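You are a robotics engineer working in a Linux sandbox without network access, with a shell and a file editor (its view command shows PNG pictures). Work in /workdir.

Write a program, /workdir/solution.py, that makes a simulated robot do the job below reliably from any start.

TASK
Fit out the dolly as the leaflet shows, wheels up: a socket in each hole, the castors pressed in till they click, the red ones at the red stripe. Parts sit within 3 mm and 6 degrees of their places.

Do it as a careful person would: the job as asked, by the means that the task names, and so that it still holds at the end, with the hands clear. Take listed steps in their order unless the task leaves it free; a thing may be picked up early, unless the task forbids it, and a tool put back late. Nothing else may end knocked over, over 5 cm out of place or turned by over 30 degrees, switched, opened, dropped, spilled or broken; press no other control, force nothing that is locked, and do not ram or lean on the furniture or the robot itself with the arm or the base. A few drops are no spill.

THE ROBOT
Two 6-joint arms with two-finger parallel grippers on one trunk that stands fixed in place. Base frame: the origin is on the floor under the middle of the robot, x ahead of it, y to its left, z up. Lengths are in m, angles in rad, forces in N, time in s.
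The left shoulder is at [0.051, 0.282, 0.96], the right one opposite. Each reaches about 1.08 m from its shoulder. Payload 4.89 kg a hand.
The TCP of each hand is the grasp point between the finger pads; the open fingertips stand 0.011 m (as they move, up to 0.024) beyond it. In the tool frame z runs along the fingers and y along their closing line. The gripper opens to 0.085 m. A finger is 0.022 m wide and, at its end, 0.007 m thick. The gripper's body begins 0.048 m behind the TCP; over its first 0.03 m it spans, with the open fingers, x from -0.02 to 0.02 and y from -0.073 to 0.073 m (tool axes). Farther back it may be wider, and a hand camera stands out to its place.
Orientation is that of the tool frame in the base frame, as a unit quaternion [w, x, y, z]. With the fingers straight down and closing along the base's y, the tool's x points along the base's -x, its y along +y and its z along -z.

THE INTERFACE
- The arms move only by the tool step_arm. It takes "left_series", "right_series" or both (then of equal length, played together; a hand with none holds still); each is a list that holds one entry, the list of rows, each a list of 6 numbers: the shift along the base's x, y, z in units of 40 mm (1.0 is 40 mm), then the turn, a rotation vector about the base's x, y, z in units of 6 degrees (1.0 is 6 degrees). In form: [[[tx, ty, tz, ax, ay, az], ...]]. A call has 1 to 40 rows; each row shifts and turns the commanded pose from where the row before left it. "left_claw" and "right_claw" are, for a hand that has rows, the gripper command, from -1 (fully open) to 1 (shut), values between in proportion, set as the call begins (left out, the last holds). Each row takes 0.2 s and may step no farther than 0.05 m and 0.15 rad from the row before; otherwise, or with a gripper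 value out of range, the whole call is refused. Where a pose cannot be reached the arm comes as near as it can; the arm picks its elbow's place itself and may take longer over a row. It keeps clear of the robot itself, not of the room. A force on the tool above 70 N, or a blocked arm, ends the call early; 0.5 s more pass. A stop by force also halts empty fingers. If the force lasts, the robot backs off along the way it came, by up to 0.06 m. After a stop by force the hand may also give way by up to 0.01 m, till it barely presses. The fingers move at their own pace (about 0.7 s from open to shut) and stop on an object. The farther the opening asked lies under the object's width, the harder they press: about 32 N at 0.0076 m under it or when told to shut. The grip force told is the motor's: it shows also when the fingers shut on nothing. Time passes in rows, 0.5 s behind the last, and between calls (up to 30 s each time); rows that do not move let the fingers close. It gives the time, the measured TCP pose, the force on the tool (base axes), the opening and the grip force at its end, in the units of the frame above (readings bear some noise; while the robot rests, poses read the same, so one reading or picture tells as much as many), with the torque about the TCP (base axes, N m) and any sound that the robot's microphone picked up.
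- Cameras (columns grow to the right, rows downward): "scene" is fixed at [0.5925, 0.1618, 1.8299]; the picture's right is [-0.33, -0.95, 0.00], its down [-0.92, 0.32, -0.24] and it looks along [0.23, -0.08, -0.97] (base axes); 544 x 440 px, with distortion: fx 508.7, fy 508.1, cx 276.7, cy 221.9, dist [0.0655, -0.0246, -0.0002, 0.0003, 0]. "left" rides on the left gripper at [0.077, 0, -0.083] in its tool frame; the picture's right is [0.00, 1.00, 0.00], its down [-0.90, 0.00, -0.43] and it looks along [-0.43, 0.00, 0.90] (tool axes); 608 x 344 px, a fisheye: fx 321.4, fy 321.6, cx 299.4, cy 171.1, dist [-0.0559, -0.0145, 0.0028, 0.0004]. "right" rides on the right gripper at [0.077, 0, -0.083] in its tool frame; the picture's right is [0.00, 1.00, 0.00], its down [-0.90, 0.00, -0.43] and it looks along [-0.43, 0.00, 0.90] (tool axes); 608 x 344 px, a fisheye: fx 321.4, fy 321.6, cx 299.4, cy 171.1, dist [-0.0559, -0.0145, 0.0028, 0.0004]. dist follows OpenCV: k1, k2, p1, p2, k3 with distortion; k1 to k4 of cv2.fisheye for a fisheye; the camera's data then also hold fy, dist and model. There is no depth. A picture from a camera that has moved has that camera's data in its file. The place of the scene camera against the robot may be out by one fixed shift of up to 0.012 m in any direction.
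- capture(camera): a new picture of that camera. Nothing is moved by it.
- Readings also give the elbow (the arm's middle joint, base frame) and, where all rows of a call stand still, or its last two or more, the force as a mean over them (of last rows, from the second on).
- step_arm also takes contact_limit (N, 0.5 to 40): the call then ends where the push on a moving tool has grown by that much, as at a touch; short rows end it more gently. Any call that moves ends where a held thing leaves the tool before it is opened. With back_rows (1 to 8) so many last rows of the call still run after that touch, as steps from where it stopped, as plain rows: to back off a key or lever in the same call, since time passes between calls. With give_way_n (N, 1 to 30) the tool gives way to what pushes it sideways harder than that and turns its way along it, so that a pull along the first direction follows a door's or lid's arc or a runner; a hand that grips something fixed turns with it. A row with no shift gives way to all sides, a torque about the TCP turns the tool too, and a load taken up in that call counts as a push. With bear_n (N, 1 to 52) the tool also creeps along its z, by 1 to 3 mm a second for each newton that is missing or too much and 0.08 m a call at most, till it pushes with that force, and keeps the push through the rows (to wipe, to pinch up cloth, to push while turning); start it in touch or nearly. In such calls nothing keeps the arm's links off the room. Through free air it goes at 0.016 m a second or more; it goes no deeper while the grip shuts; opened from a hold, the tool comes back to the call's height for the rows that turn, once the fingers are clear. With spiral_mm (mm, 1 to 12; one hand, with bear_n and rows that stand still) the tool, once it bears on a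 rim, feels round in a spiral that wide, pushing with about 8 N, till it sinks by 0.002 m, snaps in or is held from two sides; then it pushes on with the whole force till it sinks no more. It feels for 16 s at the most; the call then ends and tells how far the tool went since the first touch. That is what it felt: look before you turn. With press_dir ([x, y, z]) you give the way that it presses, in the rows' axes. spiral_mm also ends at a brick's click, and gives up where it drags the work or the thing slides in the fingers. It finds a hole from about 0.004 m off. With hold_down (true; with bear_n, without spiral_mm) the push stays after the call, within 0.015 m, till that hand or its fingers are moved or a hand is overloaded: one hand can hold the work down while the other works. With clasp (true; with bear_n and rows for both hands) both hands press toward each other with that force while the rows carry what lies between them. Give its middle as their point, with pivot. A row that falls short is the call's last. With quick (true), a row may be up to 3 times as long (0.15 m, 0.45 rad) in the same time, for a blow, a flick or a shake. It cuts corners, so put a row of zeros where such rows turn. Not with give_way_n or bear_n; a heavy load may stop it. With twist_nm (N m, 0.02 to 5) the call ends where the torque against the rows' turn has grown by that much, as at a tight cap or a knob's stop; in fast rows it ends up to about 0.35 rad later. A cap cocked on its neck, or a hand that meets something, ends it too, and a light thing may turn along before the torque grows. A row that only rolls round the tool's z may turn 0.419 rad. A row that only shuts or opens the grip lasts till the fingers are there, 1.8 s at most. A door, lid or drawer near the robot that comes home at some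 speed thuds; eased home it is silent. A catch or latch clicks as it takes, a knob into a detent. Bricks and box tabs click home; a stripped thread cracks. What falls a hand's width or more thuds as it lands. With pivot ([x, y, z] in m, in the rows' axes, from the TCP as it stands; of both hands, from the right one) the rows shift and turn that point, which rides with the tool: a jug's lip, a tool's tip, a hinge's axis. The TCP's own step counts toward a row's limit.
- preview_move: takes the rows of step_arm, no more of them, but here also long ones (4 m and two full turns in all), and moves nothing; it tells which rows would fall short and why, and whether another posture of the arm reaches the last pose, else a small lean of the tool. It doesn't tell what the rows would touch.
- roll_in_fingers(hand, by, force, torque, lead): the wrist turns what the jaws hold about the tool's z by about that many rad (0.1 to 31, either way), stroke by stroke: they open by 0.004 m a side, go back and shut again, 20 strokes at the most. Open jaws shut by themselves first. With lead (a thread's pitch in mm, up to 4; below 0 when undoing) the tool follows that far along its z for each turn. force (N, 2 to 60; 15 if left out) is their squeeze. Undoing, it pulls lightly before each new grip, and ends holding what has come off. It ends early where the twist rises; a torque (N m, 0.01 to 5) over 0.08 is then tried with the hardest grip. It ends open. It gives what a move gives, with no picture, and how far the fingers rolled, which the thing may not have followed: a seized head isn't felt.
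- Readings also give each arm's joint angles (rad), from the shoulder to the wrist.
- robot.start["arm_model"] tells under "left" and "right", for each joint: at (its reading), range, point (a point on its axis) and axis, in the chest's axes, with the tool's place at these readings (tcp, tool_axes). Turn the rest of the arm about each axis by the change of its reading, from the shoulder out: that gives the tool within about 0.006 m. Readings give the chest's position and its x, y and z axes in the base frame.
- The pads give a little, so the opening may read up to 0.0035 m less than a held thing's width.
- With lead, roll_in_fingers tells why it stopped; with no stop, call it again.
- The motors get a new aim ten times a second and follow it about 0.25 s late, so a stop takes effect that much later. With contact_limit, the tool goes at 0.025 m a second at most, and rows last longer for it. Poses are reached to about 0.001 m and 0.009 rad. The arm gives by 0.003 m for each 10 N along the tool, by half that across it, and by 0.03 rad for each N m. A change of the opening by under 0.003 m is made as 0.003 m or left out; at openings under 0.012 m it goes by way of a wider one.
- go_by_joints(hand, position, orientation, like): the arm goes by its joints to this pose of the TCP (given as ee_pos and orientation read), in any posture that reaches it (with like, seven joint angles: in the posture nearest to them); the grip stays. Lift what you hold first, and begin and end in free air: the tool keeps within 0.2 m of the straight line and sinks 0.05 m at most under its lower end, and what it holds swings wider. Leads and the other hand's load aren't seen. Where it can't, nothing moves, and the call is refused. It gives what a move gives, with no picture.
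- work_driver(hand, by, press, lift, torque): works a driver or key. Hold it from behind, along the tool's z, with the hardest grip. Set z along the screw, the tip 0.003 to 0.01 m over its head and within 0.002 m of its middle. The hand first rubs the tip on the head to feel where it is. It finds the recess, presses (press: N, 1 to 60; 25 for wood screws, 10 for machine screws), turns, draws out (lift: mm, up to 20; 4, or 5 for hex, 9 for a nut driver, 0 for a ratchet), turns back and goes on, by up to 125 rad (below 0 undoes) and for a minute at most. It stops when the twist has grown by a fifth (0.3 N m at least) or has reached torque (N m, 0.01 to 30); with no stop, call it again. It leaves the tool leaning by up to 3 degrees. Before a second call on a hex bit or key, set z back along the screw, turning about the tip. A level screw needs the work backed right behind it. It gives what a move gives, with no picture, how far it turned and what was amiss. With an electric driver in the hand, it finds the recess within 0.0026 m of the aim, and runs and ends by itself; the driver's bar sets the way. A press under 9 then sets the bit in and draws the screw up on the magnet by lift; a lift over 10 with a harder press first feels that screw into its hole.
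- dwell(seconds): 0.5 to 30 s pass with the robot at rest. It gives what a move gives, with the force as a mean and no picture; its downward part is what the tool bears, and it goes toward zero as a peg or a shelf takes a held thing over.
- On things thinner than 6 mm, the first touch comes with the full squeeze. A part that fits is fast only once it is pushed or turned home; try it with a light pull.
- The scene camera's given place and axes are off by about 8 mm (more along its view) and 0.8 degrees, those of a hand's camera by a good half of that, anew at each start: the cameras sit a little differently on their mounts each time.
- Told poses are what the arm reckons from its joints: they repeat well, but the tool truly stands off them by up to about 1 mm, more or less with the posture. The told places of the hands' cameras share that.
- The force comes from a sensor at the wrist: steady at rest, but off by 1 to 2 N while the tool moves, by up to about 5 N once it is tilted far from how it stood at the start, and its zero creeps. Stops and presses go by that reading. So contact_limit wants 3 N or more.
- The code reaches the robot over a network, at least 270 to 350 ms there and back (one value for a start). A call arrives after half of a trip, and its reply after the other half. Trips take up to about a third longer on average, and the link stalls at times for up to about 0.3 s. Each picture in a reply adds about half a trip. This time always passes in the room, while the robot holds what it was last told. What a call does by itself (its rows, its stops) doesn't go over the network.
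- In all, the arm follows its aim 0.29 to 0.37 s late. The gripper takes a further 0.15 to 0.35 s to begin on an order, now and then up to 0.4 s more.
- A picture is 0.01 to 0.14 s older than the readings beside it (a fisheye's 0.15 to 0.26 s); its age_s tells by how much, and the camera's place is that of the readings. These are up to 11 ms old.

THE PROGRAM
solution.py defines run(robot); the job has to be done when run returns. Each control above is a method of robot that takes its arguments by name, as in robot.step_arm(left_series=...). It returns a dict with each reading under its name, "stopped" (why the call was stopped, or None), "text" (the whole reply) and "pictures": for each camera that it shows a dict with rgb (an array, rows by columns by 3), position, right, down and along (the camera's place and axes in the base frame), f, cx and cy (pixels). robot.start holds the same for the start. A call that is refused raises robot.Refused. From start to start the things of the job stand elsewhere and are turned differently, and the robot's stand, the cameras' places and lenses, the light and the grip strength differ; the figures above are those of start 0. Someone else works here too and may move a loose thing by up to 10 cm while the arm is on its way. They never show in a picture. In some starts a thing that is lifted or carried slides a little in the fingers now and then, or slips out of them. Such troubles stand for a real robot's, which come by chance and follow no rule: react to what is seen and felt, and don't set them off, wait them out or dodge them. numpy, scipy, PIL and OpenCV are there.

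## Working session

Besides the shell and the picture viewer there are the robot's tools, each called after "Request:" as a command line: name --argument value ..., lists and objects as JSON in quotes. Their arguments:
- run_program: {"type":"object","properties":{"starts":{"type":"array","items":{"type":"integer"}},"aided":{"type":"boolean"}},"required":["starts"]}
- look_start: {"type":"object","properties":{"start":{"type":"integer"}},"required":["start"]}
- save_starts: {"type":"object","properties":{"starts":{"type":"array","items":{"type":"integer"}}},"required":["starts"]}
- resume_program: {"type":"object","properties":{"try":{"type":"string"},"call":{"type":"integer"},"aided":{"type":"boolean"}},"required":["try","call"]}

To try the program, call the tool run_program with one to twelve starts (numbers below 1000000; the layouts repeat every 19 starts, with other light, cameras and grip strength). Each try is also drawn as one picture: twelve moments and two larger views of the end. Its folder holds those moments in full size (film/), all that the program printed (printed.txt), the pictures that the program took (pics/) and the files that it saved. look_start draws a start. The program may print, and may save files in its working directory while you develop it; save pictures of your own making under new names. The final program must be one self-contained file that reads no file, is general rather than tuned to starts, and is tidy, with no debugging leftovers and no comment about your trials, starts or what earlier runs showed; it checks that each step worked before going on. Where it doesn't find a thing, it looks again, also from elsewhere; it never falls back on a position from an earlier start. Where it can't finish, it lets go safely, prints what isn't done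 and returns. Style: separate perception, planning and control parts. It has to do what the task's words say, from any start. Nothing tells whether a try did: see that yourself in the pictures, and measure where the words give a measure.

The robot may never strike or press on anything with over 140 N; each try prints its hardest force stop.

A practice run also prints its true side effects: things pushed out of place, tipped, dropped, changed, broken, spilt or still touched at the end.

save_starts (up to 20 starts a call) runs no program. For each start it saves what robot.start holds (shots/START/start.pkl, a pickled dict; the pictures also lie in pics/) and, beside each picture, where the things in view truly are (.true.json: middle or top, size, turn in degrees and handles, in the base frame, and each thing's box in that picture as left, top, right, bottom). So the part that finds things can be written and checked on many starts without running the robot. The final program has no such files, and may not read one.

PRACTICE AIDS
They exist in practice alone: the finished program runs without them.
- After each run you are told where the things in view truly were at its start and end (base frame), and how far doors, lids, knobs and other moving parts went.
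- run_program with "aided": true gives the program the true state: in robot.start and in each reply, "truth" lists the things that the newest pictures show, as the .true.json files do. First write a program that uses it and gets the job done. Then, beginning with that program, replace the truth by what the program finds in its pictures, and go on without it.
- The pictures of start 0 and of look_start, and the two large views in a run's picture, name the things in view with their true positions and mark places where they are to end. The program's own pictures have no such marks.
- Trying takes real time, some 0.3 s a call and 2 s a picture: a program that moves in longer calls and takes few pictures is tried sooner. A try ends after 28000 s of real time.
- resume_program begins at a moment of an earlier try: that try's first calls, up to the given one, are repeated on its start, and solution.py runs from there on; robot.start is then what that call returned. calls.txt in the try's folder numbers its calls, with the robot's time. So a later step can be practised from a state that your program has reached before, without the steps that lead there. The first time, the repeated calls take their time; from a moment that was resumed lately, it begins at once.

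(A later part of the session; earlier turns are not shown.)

```bash
cd /workdir && cat build.sh && ls dev src && wc -l src/*.py && ls | head -50
```

```text
#!/bin/sh
# joins the modules into solution.py; extra files given as arguments are appended
cd /workdir
cat src/[a-e]_*.py > dev/sol.py
cat dev/sol.py "$@" > solution.py
dev:
a.txt
base.py
cam0.py
carries.pkl
col.npy
collect.py
ed.py
eng0.py
exp13.py
exp14.py
exp7.py
hook.py
hook_drop.py
hook_off.py
lg.sh
m1.py
m2.py
m3.py
models0.py
sheet.py
sol.py
src_ctx5
t_all.py
t_bias.py
t_board.py
t_cal.py
t_carry.py
t_cast.py
t_close.py
t_col.py
t_false.py
t_find.py
t_held.py
t_leaf.py
t_leaf2.py
t_mc.py
t_off.py
t_off2.py
t_off3.py
t_plan.py
t_plan2.py
t_run.py
t_shots.py
t_show.py
t_top.py
t_why.py
t_why2.py
x1.pkl
x2.pkl
x3.pkl

src:
a_models.py
b_perception.py
c_planning.py
d_control.py
e_job.py
   372 src/a_models.py
   692 src/b_perception.py
   479 src/c_planning.py
   143 src/d_control.py
   434 src/e_job.py
  2120 total
build.sh
dev
pics
runs
shots
solution.py
src
start0
v
```

```bash
cd /workdir && cat src/a_*.py src/b_*.py | head -c 29000
```

```text
"""Fit out the box dolly: a socket into each hole of the deck, then the grey and the red castors.

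The file has five parts:
  models      the shapes of the board, the kit and the hand
  perception  finds the board and the parts in the pictures and measures their poses
  planning    kinematics, clearances, paths, and the grasps that bring a part to its place
  control     moves one arm
  the job     takes the leaflet's steps in their order and checks each of them

Lengths are in metres, angles in radians, forces in newtons. A pose is a 4 x 4 matrix.
"""
from dataclasses import dataclass, field
from functools import cached_property, lru_cache
from itertools import product

import cv2
import numpy as np
from scipy.spatial import ConvexHull, cKDTree
from scipy.spatial.transform import Rotation

# =====================================================================================
# Models
# =====================================================================================

X, Y, Z = np.eye(3)
DEGREE = np.pi / 180
RANDOM = np.random.default_rng(0)


def length(vectors):
    return np.sqrt((vectors * vectors).sum(-1))


def unit(vectors):
    return vectors / np.maximum(length(vectors), 1e-12)[..., None]


def frame(rotation=np.eye(3), place=(0, 0, 0)):
    rotation, place = np.asarray(rotation), np.asarray(place)
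    pose = np.zeros(np.broadcast_shapes(rotation.shape[:-2], place.shape[:-1]) + (4, 4))
    pose[..., :3, :3], pose[..., :3, 3], pose[..., 3, 3] = rotation, place, 1
    return pose


def shift(offset):
    return frame(place=offset)


def turn(axis, angle=1.0):
    """Turn about an axis through the origin; without an angle the axis is a rotation vector."""
    vectors = np.asarray(axis) * np.asarray(angle, float)[..., None]
    matrices = Rotation.from_rotvec(vectors.reshape(-1, 3)).as_matrix()
    return frame(matrices.reshape(vectors.shape + (3,)))


def twist(steps, centre=np.zeros(3)):
    """A shift (first three numbers) and a turn about the centre (last three)."""
    return shift(steps[..., :3] + centre) @ turn(steps[..., 3:]) @ shift(-centre)


def inverse(pose):
    back = np.swapaxes(pose[..., :3, :3], -1, -2)
    return frame(back, -(back @ pose[..., :3, 3:])[..., 0])


def moved(pose, points):
    """Points (n x 3) as one pose or each of many poses carries them."""
    return points @ np.swapaxes(pose[..., :3, :3], -1, -2) + pose[..., None, :3, 3]


def spot(pose, point):
    """One point as one pose or each of many poses carries it."""
    return pose[..., :3, :3] @ point + pose[..., :3, 3]


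def turn_between(first, second):
    """The rotation vector, in the outer frame, that turns the first pose like the second."""
    change = second[..., :3, :3] @ np.swapaxes(first[..., :3, :3], -1, -2)
    return Rotation.from_matrix(change.reshape(-1, 3, 3)).as_rotvec().reshape(change.shape[:-1])


def tilt(direction):
    return np.arccos(np.clip(direction[..., 2], -1, 1))


def even_points(count):
    """Points that cover the unit square evenly, however many of the first ones are taken."""
    return (0.5 + np.arange(count)[:, None] * np.array([0.75487767, 0.56984029])) % 1


def even_directions(count):
    height = 1 - (2 * np.arange(count) + 1) / count
    around = np.arange(count) * np.pi * (3 - np.sqrt(5))
    return np.c_[np.sqrt(1 - height ** 2)[:, None] * np.c_[np.cos(around), np.sin(around)], height]


def block(x, y, z):
    """An upright box, as its low and its high corner."""
    return np.sort([x, y, z], axis=1).T.astype(float)


def corners(box):
    return np.array(list(product(*box.T)))


def box_gaps(points, boxes):
    """Signed distance of the points from each box; the boxes run along the first axis."""
    boxes = boxes.astype(np.float32).reshape(boxes.shape + (1,) * (points.ndim - 1))
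    x, y, z = (np.maximum(boxes[:, 0, axis] - values, values - boxes[:, 1, axis])
               for axis, values in enumerate(np.moveaxis(points, -1, 0).astype(np.float32, order="C")))
    outside = np.sqrt(sum(np.maximum(beyond, 0) ** 2 for beyond in (x, y, z)))
    return outside + np.minimum(np.maximum(np.maximum(x, y), z), 0)


def lathe(profile, sides, centre=(0, 0, 0), axis=2):
    """Corners of a round body with the given (radius, height) rings."""
    around = np.arange(sides) * 2 * np.pi / sides
    rings = [np.c_[radius * np.cos(around), radius * np.sin(around), np.full(sides, height)]
             for radius, height in profile]
    return np.concatenate(rings)[:, [0, 1, 2] if axis == 2 else [0, 2, 1]] + centre


def prism(outline, across):
    return np.array([(x, y, z) for x, z in outline for y in across])


GREEN, WOOD, RED, GREY, DARK, STEEL, WHITE, HOLE, BENCH, UNKNOWN = range(10)


class Solid:
    """A convex piece of one colour, with sample points along its edges."""

    def __init__(self, points, colour, creased=True, spacing=0.002):
        hull = ConvexHull(points)
        self.corners, self.colour, self.faces = points, colour, points[hull.simplices]
        self.planes = np.unique(hull.equations.round(6) + 0.0, axis=0)
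        self.middle = (points.min(0) + points.max(0)) / 2
        self.radius = length(points - self.middle).max()

        face, corner = np.nonzero(hull.neighbors > np.arange(len(self.faces))[:, None])
        sides = hull.equations[np.c_[face, hull.neighbors[face, corner]]]
        bend = (sides[:, 0, :3] * sides[:, 1, :3]).sum(1)
        start = self.faces[face, (corner + 1) % 3]
        along = self.faces[face, (corner + 2) % 3] - start
        counts = np.maximum(1, np.round(length(along) / spacing)).astype(int) * (bend < 1 - 1e-6)
        edge = np.repeat(np.arange(len(counts)), counts)
        share = (np.arange(len(edge)) - (np.cumsum(counts) - counts)[edge] + 0.5) / counts[edge]
        self.edge_points = start[edge] + share[:, None] * along[edge]
        self.edge_tangents = unit(along[edge])
        self.edge_sides = sides[edge]
        self.edge_creased = (bend[edge] < 0.55) & creased

    def entry(self, origins, rays):
        """How far along its unit direction each ray enters; infinite where it misses."""
        reach = np.full(len(rays), np.inf)
        to_middle = self.middle - origins
        near = (to_middle ** 2).sum(-1) - (to_middle * rays).sum(-1) ** 2 < self.radius ** 2
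        if near.any():
            origins = origins if origins.ndim == 1 else origins[near]
            slope = rays[near] @ self.planes[:, :3].T + 1e-12
            meeting = -(origins @ self.planes[:, :3].T + self.planes[:, 3]) / slope
            enter = np.where(slope < 0, meeting, -np.inf).max(1)
            leave = np.where(slope > 0, meeting, np.inf).min(1)
            reach[near] = np.where((enter < leave) & (enter > 0), enter, np.inf)
        return reach


class Shape:
    """A rigid thing made of convex pieces."""

    SIGHT_DIRECTIONS = even_directions(240)
    SIGHT_POINTS = 240

    def __init__(self, solids):
        self.solids = solids
        self.corners = np.concatenate([solid.corners for solid in solids])
        self.middle = (self.corners.min(0) + self.corners.max(0)) / 2
        self.radius = length(self.corners - self.middle).max()
        self.edge_points = np.concatenate([solid.edge_points for solid in solids])
        self.edge_tangents = np.concatenate([solid.edge_tangents for solid in solids])
        self.edge_sides = np.concatenate([solid.edge_sides for solid in solids])
        self.edge_creased = np.concatenate([solid.edge_creased for solid in solids])

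    def cast(self, origins, rays):
        """Distance to the first piece that each ray meets, and that piece's colour."""
        reach = np.array([solid.entry(origins, rays) for solid in self.solids])
        return reach.min(0), np.array([solid.colour for solid in self.solids])[reach.argmin(0)]

    def hides(self, eye, points):
        return self.cast(eye, unit(points - eye))[0] < length(points - eye) - 0.0005

    def outline(self, eye):
        """Indices of the edge points that show as edges from there."""
        facing = self.edge_sides @ np.append(eye, 1) > 0
        shown = np.nonzero((facing[:, 0] != facing[:, 1]) | (facing[:, 0] & self.edge_creased))[0]
        return shown[~self.hides(eye, self.edge_points[shown])]

    @cached_property
    def skin(self):
        """Points about 4 mm apart that stand for the shape in checks of clearance."""
        points = self.edge_points[np.argsort(-length(self.edge_points - self.middle))]
        return points[np.unique(np.floor(points / 0.004), axis=0, return_index=True)[1]]

    @cached_property
    def sights(self):
        """For each sight direction: points spread over what shows, their colours, and its area."""
        points, colours, areas = [], [], []
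        for direction in self.SIGHT_DIRECTIONS:
            axes = np.linalg.svd(direction[None])[2][1:]
            flat = self.corners @ axes.T
            size = np.ptp(flat, axis=0)
            origins = (flat.min(0) + even_points(4 * self.SIGHT_POINTS) * size) @ axes + direction
            reach, colour = self.cast(origins, np.broadcast_to(-direction, origins.shape))
            hits = np.nonzero(np.isfinite(reach))[0]
            areas.append(size.prod() * len(hits) / len(origins))
            hits = np.resize(hits, self.SIGHT_POINTS)
            points.append(origins[hits] - reach[hits, None] * direction)
            colours.append(colour[hits])
        return np.array(points, np.float32), np.array(colours), np.array(areas)


def hole_mouth(centre, radius):
    return Solid(lathe([(radius, 0), (radius, 0.0001)], 24, centre), HOLE, False, 0.003)


# The board's frame: origin on the mat under the deck's middle, x to the right, y away from the
# robot. The deck's frame is the same, but with x toward the red stripe.
SIGNS = list(product((-1, 1), (1, -1)))
MAT_BLOCK = block((-0.43, 0.43), (-0.17, 0.17), (-0.012, 0))
DECK_BLOCK = block((-0.145, 0.145), (-0.1, 0.1), (0, 0.028))
STRIPE_BLOCK = block((0.122, 0.141), (-0.045, 0.045), (0.028, 0.0281))
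RACK_BLOCKS = [block((side * (x - 0.022), side * (x + 0.022)), (-0.08, 0.07), (0, height))
               for x, height in ((0.215, 0.01), (0.31, 0.03)) for side in (-1, 1)]
STOP_BLOCKS = [block(sx * np.array(x), sy * np.array(y), (0, 0.005)) for sx, sy in SIGNS
               for x, y in (((0.114, 0.136), (0.101, 0.111)), ((0.146, 0.156), (0.069, 0.091)))]
DECK_HOLES = np.array([(0.108 * sx, 0.066 * sy, 0.028) for sx, sy in SIGNS])
SOCKET_RACK_HOLES = np.array([(0.215 * sx, 0.045 * sy - 0.005, 0.01) for sx, sy in SIGNS])
CASTOR_RACK_HOLES = np.array([(0.31 * sx, 0.045 * sy - 0.005, 0.03) for sx, sy in SIGNS])
HOLES = np.r_[DECK_HOLES, SOCKET_RACK_HOLES, CASTOR_RACK_HOLES]
BENCH_BLOCK = block((-0.65, 0.57), (-0.205, 0.7), (-0.7, -0.012))
FIXED_BLOCKS = np.array([BENCH_BLOCK, MAT_BLOCK, DECK_BLOCK] + RACK_BLOCKS + STOP_BLOCKS)
KEEP_OUT_BLOCKS = np.array([block((-0.27, 0.27), (0.19, 0.5), (-0.1, 0.12)),  # the leaflet's foot
                            block((-0.27, 0.27), (0.225, 0.5), (0.1, 0.28)),  # its top leans back
                            block((-0.65, 0.6), (0.34, 0.7), (-0.1, 0.12)),  # stores at the back
                            block((-1.0, -0.64), (-1.0, 1.0), (-0.7, 1.5))])  # the side wall

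BOARD = Shape([Solid(corners(MAT_BLOCK), GREEN, spacing=0.01)]
              + [Solid(corners(box), WOOD, spacing=0.005) for box in RACK_BLOCKS + STOP_BLOCKS]
              + [hole_mouth(centre, 0.0083) for centre in SOCKET_RACK_HOLES]
              + [hole_mouth(centre, 0.0052) for centre in CASTOR_RACK_HOLES])
BENCH_TOP = Shape([Solid(corners(block(x, y, (-0.03, -0.012))), BENCH, spacing=1) for x, y in (
    ((-0.6, 0.55), (-0.2, 0.19)), ((-0.6, -0.28), (0.19, 0.3)), ((0.28, 0.55), (0.19, 0.3)))])
DECK = Shape([Solid(corners(DECK_BLOCK), WOOD, spacing=0.005),
              Solid(corners(STRIPE_BLOCK), RED, False, 0.004)]
             + [hole_mouth(centre, 0.0078) for centre in DECK_HOLES])

# A part's frame: origin on the face that it sits on, z up. A castor's wheel trails along x.
FLANGE_RADIUS, FLANGE_HEIGHT, BODY_RADIUS, BODY_LENGTH = 0.014, 0.009, 0.0075, 0.0205
WHEEL_CENTRE, WHEEL_RADIUS = np.array([0.013, 0, 0.04]), 0.025
FORK_WIDTH, STEM_RADIUS, STEM_LENGTH = 0.032, 0.005, 0.0265
CROWN = lathe([(0.016, 0.0027), (0.016, 0.009)], 32)
COLLAR = lathe([(0.0124, 0), (0.0124, 0.0035)], 32)


def socket_shape():
    return Shape([
        Solid(lathe([(FLANGE_RADIUS, 0), (FLANGE_RADIUS, FLANGE_HEIGHT)], 40), WHITE),
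        Solid(lathe([(BODY_RADIUS, -BODY_LENGTH), (BODY_RADIUS, 0.001)], 24), WHITE),
        hole_mouth((0, 0, FLANGE_HEIGHT), 0.0069),
        hole_mouth((0, 0, -BODY_LENGTH - 0.0001), 0.006)])


def castor_shape(colour):
    tyre = [(WHEEL_RADIUS - inset, side * half) for side in (-1, 1)
            for inset, half in ((0.002, 0.01), (0.0006, 0.0094), (0, 0.008))]
    tip = [(STEM_RADIUS, 0.005), (0.0043, 0.0024), (0.0022, 0.0005), (0.0005, 0)]
    stem = [(STEM_RADIUS, 0.001)] + [(radius, rise - STEM_LENGTH) for radius, rise in tip]
    fork = [(-0.0136, 0.009), (0.0157, 0.009), (0.0217, 0.0423), (0.0169, 0.0479), (0.0069, 0.0469)]
    lever = [(0.0153, 0.008), (0.0147, 0.012), (0.0492, 0.0172), (0.0498, 0.0132)]
    solids = [Solid(lathe(tyre, 40, WHEEL_CENTRE, axis=1), colour, False),
              Solid(lathe([(0.016, -0.0106), (0.016, 0.0106)], 32, WHEEL_CENTRE, axis=1), DARK),
              Solid(CROWN, STEEL),
              Solid(COLLAR, STEEL, False),
              Solid(lathe(stem, 20), STEEL, False),
              Solid(corners(block((-0.0136, 0.0157), (-0.0158, 0.0158), (0.009, 0.012))), STEEL, False)]
    solids += [Solid(prism(fork, side * (FORK_WIDTH / 2 - np.array([0, 0.003]))), STEEL, False)
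               for side in (-1, 1)]
    if colour == RED:
        solids.append(Solid(prism(lever, (-0.0087, 0.0087)), RED))
    return Shape(solids)


@dataclass(frozen=True, eq=False)
class Kind:
    """A kind of part: its mark is the colour, and the centre the point, that it is spotted by."""
    name: str
    count: int
    shape: Shape
    mark: int
    centre: np.ndarray
    shank: float
    least_support: float  # the share of its edges that shows at the least; steel mirrors its setting

    def discord(self, first, second):
        """How far two poses of such a part lie apart; a socket's turn does not count."""
        landmarks = np.array([self.centre, 0 * Z, -self.shank * Z])
        return length(moved(first, landmarks) - moved(second, landmarks)).max(-1)


SOCKET = Kind("socket", 4, socket_shape(), WHITE, FLANGE_HEIGHT / 2 * Z, BODY_LENGTH, 0.42)
GREY_CASTOR = Kind("grey castor", 2, castor_shape(GREY), GREY, WHEEL_CENTRE, STEM_LENGTH, 0.37)
RED_CASTOR = Kind("red castor", 2, castor_shape(RED), RED, WHEEL_CENTRE, STEM_LENGTH, 0.37)
KINDS = (SOCKET, GREY_CASTOR, RED_CASTOR)  # in the leaflet's order


@dataclass(eq=False)
class Part:
    """One part of the kit, with the views that show it. A held part is posed in the tool's frame."""
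    kind: Kind
    pose: np.ndarray
    views: list = field(default_factory=list)

    @property
    def centre(self):
        return spot(self.pose, self.kind.centre)


# The hand, in the tool's frame.
WIDE_OPEN = 0.085
CAMERA_MOUNT = frame(unit(np.array([[0, 1, 0], [-0.9028, 0, -0.43], [-0.43, 0, 0.9028]])).T,
                     (0.077, 0, -0.083))


def fingertip(opening):
    """How far beyond the tool's origin the fingers end; they swing forward as they shut."""
    return np.sqrt(0.0575 ** 2 - (opening / 2 - 0.0055) ** 2) - 0.033


@lru_cache(maxsize=None)
def hand_blocks(millimetres):
    """Boxes round the +y half of the hand at that opening, the pad first."""
    y, z = millimetres / 2000, fingertip(millimetres / 1000)
    return np.array([block((-0.011, 0.011), (y, y + 0.007), (z - 0.0375, z)),
                     block((-0.009, 0.009), (y + 0.005, y + 0.0135), (z - 0.04, z - 0.006)),
                     block((-0.015, 0.015), (y, y + 0.031), (z - 0.056, z - 0.037)),
                     block((-0.02, 0.02), (0, max(0.065, y + 0.031)), (-0.1, z - 0.052)),
                     block((-0.038, 0.038), (0, 0.038), (-0.2, -0.098)),
                     block((0.038, 0.096), (0, 0.015), (-0.12, -0.078)),
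                     block((-0.054, -0.03), (0, 0.015), (-0.117, -0.079))])


def both_halves(boxes):
    return [corners(box) * (1, side, 1) for box in boxes for side in (-1, 1)]


@lru_cache(maxsize=None)
def hand_corners(millimetres):
    return np.concatenate(both_halves(hand_blocks(millimetres)))


@lru_cache(maxsize=None)
def pad_shape(millimetres):
    return Shape([Solid(points, GREY) for points in both_halves(hand_blocks(millimetres)[:1])])


@lru_cache(maxsize=None)
def finger_shape(millimetres):
    """All that the fingers may cover in their own camera's picture."""
    margin = np.array([[-0.0015, -0.0005, 0], [0.0015, 0.002, 0.0015]])
    boxes = hand_blocks(millimetres)[:4] + margin
    boxes[3, 0, 1] = 0.011  # the camera looks through between the fingers' links
    return Shape([Solid(points, DARK, spacing=0.1) for points in both_halves(boxes)])


# =====================================================================================
# Perception
# =====================================================================================

class Camera:
    """A lens and, for a hand's camera, its best known place on the tool."""

    def __init__(self, picture):
        self.focal = np.array([picture["f"], picture["fy"]], np.float32)
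        self.middle = np.array([picture["cx"], picture["cy"]], np.float32)
        self.size = np.array(picture["rgb"].shape[1::-1])
        self.fisheye = picture["model"] == "fisheye"
        self.bend = [float(k) for k in picture["dist"]]
        self.mount = CAMERA_MOUNT
        self.mat_hue = np.zeros(3, np.float32)
        self.clarity = 1.0  # the share of the board's edges that its pictures bear out

    def spread(self, angle):
        """How far from the middle, in focal lengths, a ray at that angle to the axis lands."""
        k = self.bend
        if self.fisheye:
            square = angle * angle
            return angle * (1 + square * (k[0] + square * (k[1] + square * (k[2] + square * k[3]))))
        square = np.tan(angle) ** 2
        return np.tan(angle) * (1 + square * (k[0] + square * (k[1] + square * k[4])))

    def pixels(self, points):
        aside = np.hypot(points[..., 0], points[..., 1]) + 1e-9
        angle = np.minimum(np.arctan2(aside, points[..., 2]), 1.4 if self.fisheye else 0.8)
        return points[..., :2] * (self.spread(angle) / aside)[..., None] * self.focal + self.middle

    def rendering(self, hue):
        """How a hue, given beside the mat's, comes out in pictures whose highlights are cut off."""
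        red, blue, green = hue + self.mat_hue
        red, green, blue = np.minimum([red + green, green, blue + green], np.log(258))
        return (np.array([red - green, blue - green, green]) - self.mat_hue).astype(np.float32)

    def covers(self, pixels, margin):
        return ((pixels > margin) & (pixels < self.size - 1 - margin)).all(-1)

    @cached_property
    def rays(self):
        """The direction of every pixel of the picture at half size, row after row."""
        rows, columns = np.indices(self.size[::-1] // 2).reshape(2, -1)
        flat = (2 * np.c_[columns, rows] + 0.5 - self.middle) / self.focal
        angles = np.linspace(0, 1.4, 700)
        angle = np.interp(length(flat), self.spread(angles), angles)
        return np.c_[unit(flat) * np.sin(angle)[:, None], np.cos(angle)]


def sample(image, pixels):
    """An image's values between its pixels; zero outside."""
    pixels = pixels.astype(np.float32).reshape(-1, pixels.shape[-2], 2)
    strips = [cv2.remap(image, pixels[first:first + 30000], None, cv2.INTER_LINEAR)
              for first in range(0, len(pixels), 30000)]
    return np.concatenate(strips)


def halved(image):
    size = (image.shape[1] // 2, image.shape[0] // 2)
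    return cv2.resize(image.astype(np.float32), size, interpolation=cv2.INTER_AREA)


class View:
    """A picture with the pose of the tool that carried its camera: as told, and as found."""

    def __init__(self, camera, picture, tool_place=None, opening=WIDE_OPEN):
        u, _, vt = np.linalg.svd(np.array([picture[axis] for axis in ("right", "down", "along")]).T)
        self.told = frame(u @ vt, picture["position"]) @ inverse(CAMERA_MOUNT)
        if tool_place is not None:
            self.told[:3, 3] = tool_place
        self.camera, self.tool, self.millimetres = camera, self.told, round(opening * 1000)
        self.rgb = picture["rgb"]

    @property
    def pose(self):
        return self.tool @ self.camera.mount

    @cached_property
    def tones(self):
        return cv2.GaussianBlur(np.sqrt(self.rgb.astype(np.float32) / 255), (0, 0), 0.6)

    @cached_property
    def greenness(self):
        """1 on the mat, -1 on other things: whatever the colour cast, the mat is the greenest."""
        red, green, blue = cv2.split(np.log(cv2.GaussianBlur(self.rgb.astype(np.float32), (0, 0), 0.8) + 6))
        lead = np.where(green > np.log(24), green - np.maximum(red, blue), -1)
        return np.clip((lead - max(np.percentile(lead, 96), 0.08) + 0.11) / 0.06, -1, 1).astype(np.float32)

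    @property
    def mat_hues(self):
        greenness = halved(self.greenness)
        return self.hues[greenness >= np.percentile(greenness, 88)]

    @cached_property
    def grain(self):
        """The direction across the edges near each pixel, as a doubled angle's cosine and sine."""
        dx, dy = (cv2.Sobel(self.tones, cv2.CV_32F, *order) / 8 for order in ((1, 0), (0, 1)))
        doubled = np.dstack([(dx * dx - dy * dy).sum(-1), (2 * dx * dy).sum(-1)])
        return cv2.GaussianBlur(doubled / (length(doubled)[..., None] + 0.02 ** 2), (0, 0), 1.8)

    @cached_property
    def hues(self):
        """At half size, the logarithms of red to green, of blue to green, and of green."""
        red, green, blue = cv2.split(np.log(halved(self.rgb) + 6))
        return np.dstack([red - green, blue - green, green])

    def pixels(self, points):
        return self.camera.pixels(moved(inverse(self.pose), points))

    def shown_edges(self, shape, pose, screens):
        """Indices of the shape's edge points in this picture; screens are (shape, pose) pairs."""
        eye = self.pose[:3, 3]
        shown = shape.outline(spot(inverse(pose), eye))
        shown = shown[self.camera.covers(self.pixels(moved(pose, shape.edge_points[shown])), 7)]
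        if shape is not pad_shape(self.millimetres):
            screens = [*screens, (finger_shape(self.millimetres), self.tool)]
        for screen, screen_pose in screens:
            if screen is not shape or not np.allclose(screen_pose, pose, atol=0.02):
                back = inverse(screen_pose)
                shown = shown[~screen.hides(spot(back, eye),
                                            moved(back @ pose, shape.edge_points[shown]))]
        return shown

    def match_edges(self, points, tangents, reach, image):
        """Look across each edge (in the camera's frame) for the picture's edge within `reach`.

        Gives the directions across, the distances in pixels, and how clear each edge is (0 to 1).
        """
        pixels = self.camera.pixels(points)
        along = unit(self.camera.pixels(points + 1e-4 * tangents) - pixels)
        across = along[:, ::-1] * (-1, 1)
        steps = np.arange(-reach - 1, reach + 1.1, 0.5)
        tracks = pixels[:, None] + steps[:, None] * across[:, None]
        profile = np.mean([sample(image, tracks + k * along[:, None]) for k in (-1, 0, 1)], 0)
        slope = length((profile[:, 2:] - profile[:, :-2]).reshape(len(points), len(steps) - 2, -1))
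        peak = (slope[:, 1:-1] >= slope[:, 2:]) & (slope[:, 1:-1] > slope[:, :-2])
        merit = peak * np.minimum(slope[:, 1:-1], 0.08) * np.exp(-(steps[2:-2] / reach) ** 2)
        best, every = merit.argmax(1), np.arange(len(points))
        before, top, after = (slope[every, best + k] for k in range(3))
        between = 0.25 * (before - after) / np.minimum(before - 2 * top + after, -1e-9)
        clearness = np.clip((top - 0.012) / 0.04, 0, 1) * peak.any(1)
        return across, steps[2:-2][best] + np.clip(between, -0.5, 0.5), clearness


def fit_edges(targets, arrange, spread, reaches, screens=(), green_only=False):
    """Find the numbers, expected within `spread` of zero, that lay the shapes on their edges.

    Targets are (view, shape) pairs; arrange(numbers) gives each shape's pose in its camera's frame.
    Returns the numbers and, per target, the count of edge points shown and of those borne out.
    """
    spread = np.maximum(spread, 1e-7)
    numbers = np.zeros(len(spread))
    for reach in reaches:
        poses = arrange(numbers)
        rates = np.array([arrange(numbers + 1e-6 * step) - poses
                          for step in np.eye(len(spread))])[:, :, :3] / 1e-6
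        rows, misses, weights = [np.zeros((0, len(spread)))], [[]], [[]]
        counts = np.zeros(len(targets), int)
        for k, ((view, shape), pose) in enumerate(zip(targets, poses)):
            shown = view.shown_edges(shape, view.pose @ pose, screens)
            counts[k] = len(shown)
            if not len(shown):
                continue
            points = moved(pose, shape.edge_points[shown])
            image = view.greenness / 10 if green_only else view.tones
            across, miss, clearness = view.match_edges(
                points, shape.edge_tangents[shown] @ pose[:3, :3].T, reach, image)
            drifts = view.camera.pixels(points + 1e-5 * np.eye(3)[:, None])
            pull = ((drifts - view.camera.pixels(points)) * across).sum(-1).T / 1e-5
            levers = pull[:, :, None] * np.c_[shape.edge_points[shown], np.ones(len(shown))][:, None]
            rows.append(levers.reshape(-1, 12) @ rates[:, k].reshape(-1, 12).T)
            misses.append(miss)
            weights.append(clearness)
        rows, misses, weights = map(np.concatenate, (rows, misses, weights))
        step = np.zeros(len(spread))
        for _ in range(8):
            trust = weights / (1 + (3 * (misses - rows @ step) / reach) ** 2) ** 2
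            normal = rows.T @ (rows * trust[:, None]) + np.diag(spread ** -2.0)
            step = np.linalg.solve(normal, rows.T @ (trust * misses) - numbers / spread ** 2)
        numbers = numbers + step
    support = np.sqrt(weights) * np.exp(-(misses - rows @ step) ** 2)
    owner = np.repeat(np.arange(len(targets)), counts)
    return numbers, counts, np.bincount(owner, support, len(targets))


def climb(score, poses, spread, rounds, centre=np.zeros(3), brood=24):
    """Random hill climbing of many poses at once. Rounds are (size of step, poses kept)."""
    for scale, kept in rounds:
        steps = RANDOM.normal(size=(len(poses), brood, 6)) * spread * scale
        steps *= np.linspace(0, 1.3, brood)[:, None]
        tried = poses[:, None] @ twist(steps, centre)
        marks = score(tried.reshape(-1, 4, 4), scale).reshape(len(poses), brood)
        order = np.argsort(-marks.max(1))[:kept]
        poses, marks = tried[order, marks[order].argmax(1)], marks[order].max(1)
    return poses, marks


def find_board(views, near=None):
    """The board's rough pose from where the pictures are green, and how well they agree."""
    grid = np.array(list(product(np.arange(-0.465, 0.47, 0.015), np.arange(-0.205, 0.21, 0.015))))
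    reach, colour = Shape(BOARD.solids + DECK.solids).cast(
        np.c_[grid, np.ones(len(grid))], np.broadcast_to(-Z, (len(grid), 3)))
    points = np.c_[grid, np.where(np.isfinite(reach), 1 - reach, 0)].astype(np.float32)
    signs = np.where(np.isfinite(reach) & (colour == GREEN), 1.0, -1.0)

    def score(poses, scale):
        chosen = slice(None, None, 5 if scale > 0.3 else 1)
        total = 0
        for view in views:
            local = moved((inverse(view.pose) @ poses).astype(np.float32), points[chosen])
            image = cv2.GaussianBlur(view.greenness, (0, 0), 1 + 8 * scale)
            total = total + sample(image, view.camera.pixels(local)) @ signs[chosen]
        return total / len(signs[chosen]) / len(views)

    guesses = np.array(list(product(np.arange(0.6, 1.11, 0.1), np.arange(-0.3, 0.31, 0.1),
                                    (0.65, 0.75, 0.85), np.array([-120, -90, -60]) * DEGREE)))
    poses = shift(guesses[:, :3]) @ turn(Z, guesses[:, 3])
    poses = poses[np.argsort(-score(poses, 1))[:30]] if near is None else np.array([near] * 12)
    rounds = [(1, 20), (1, 14), (0.7, 10), (0.5, 8), (0.35, 4), (0.25, 3), (0.15, 2)]
    rounds += [(0.1, 1), (0.07, 1), (0.05, 1), (0.03, 1)]
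    poses, marks = climb(score, poses, np.array([0.04, 0.04, 0.04, 0, 0, 0.12]), rounds)
    return poses[0], marks[0]


def find_deck(views, board):
    """The deck's pose in its stops: the way round that puts the stripe where red shows."""
    def redness(pose):
        points = moved(pose, np.linspace(*(STRIPE_BLOCK.mean(0) + np.outer((-1, 1), 0.04
```

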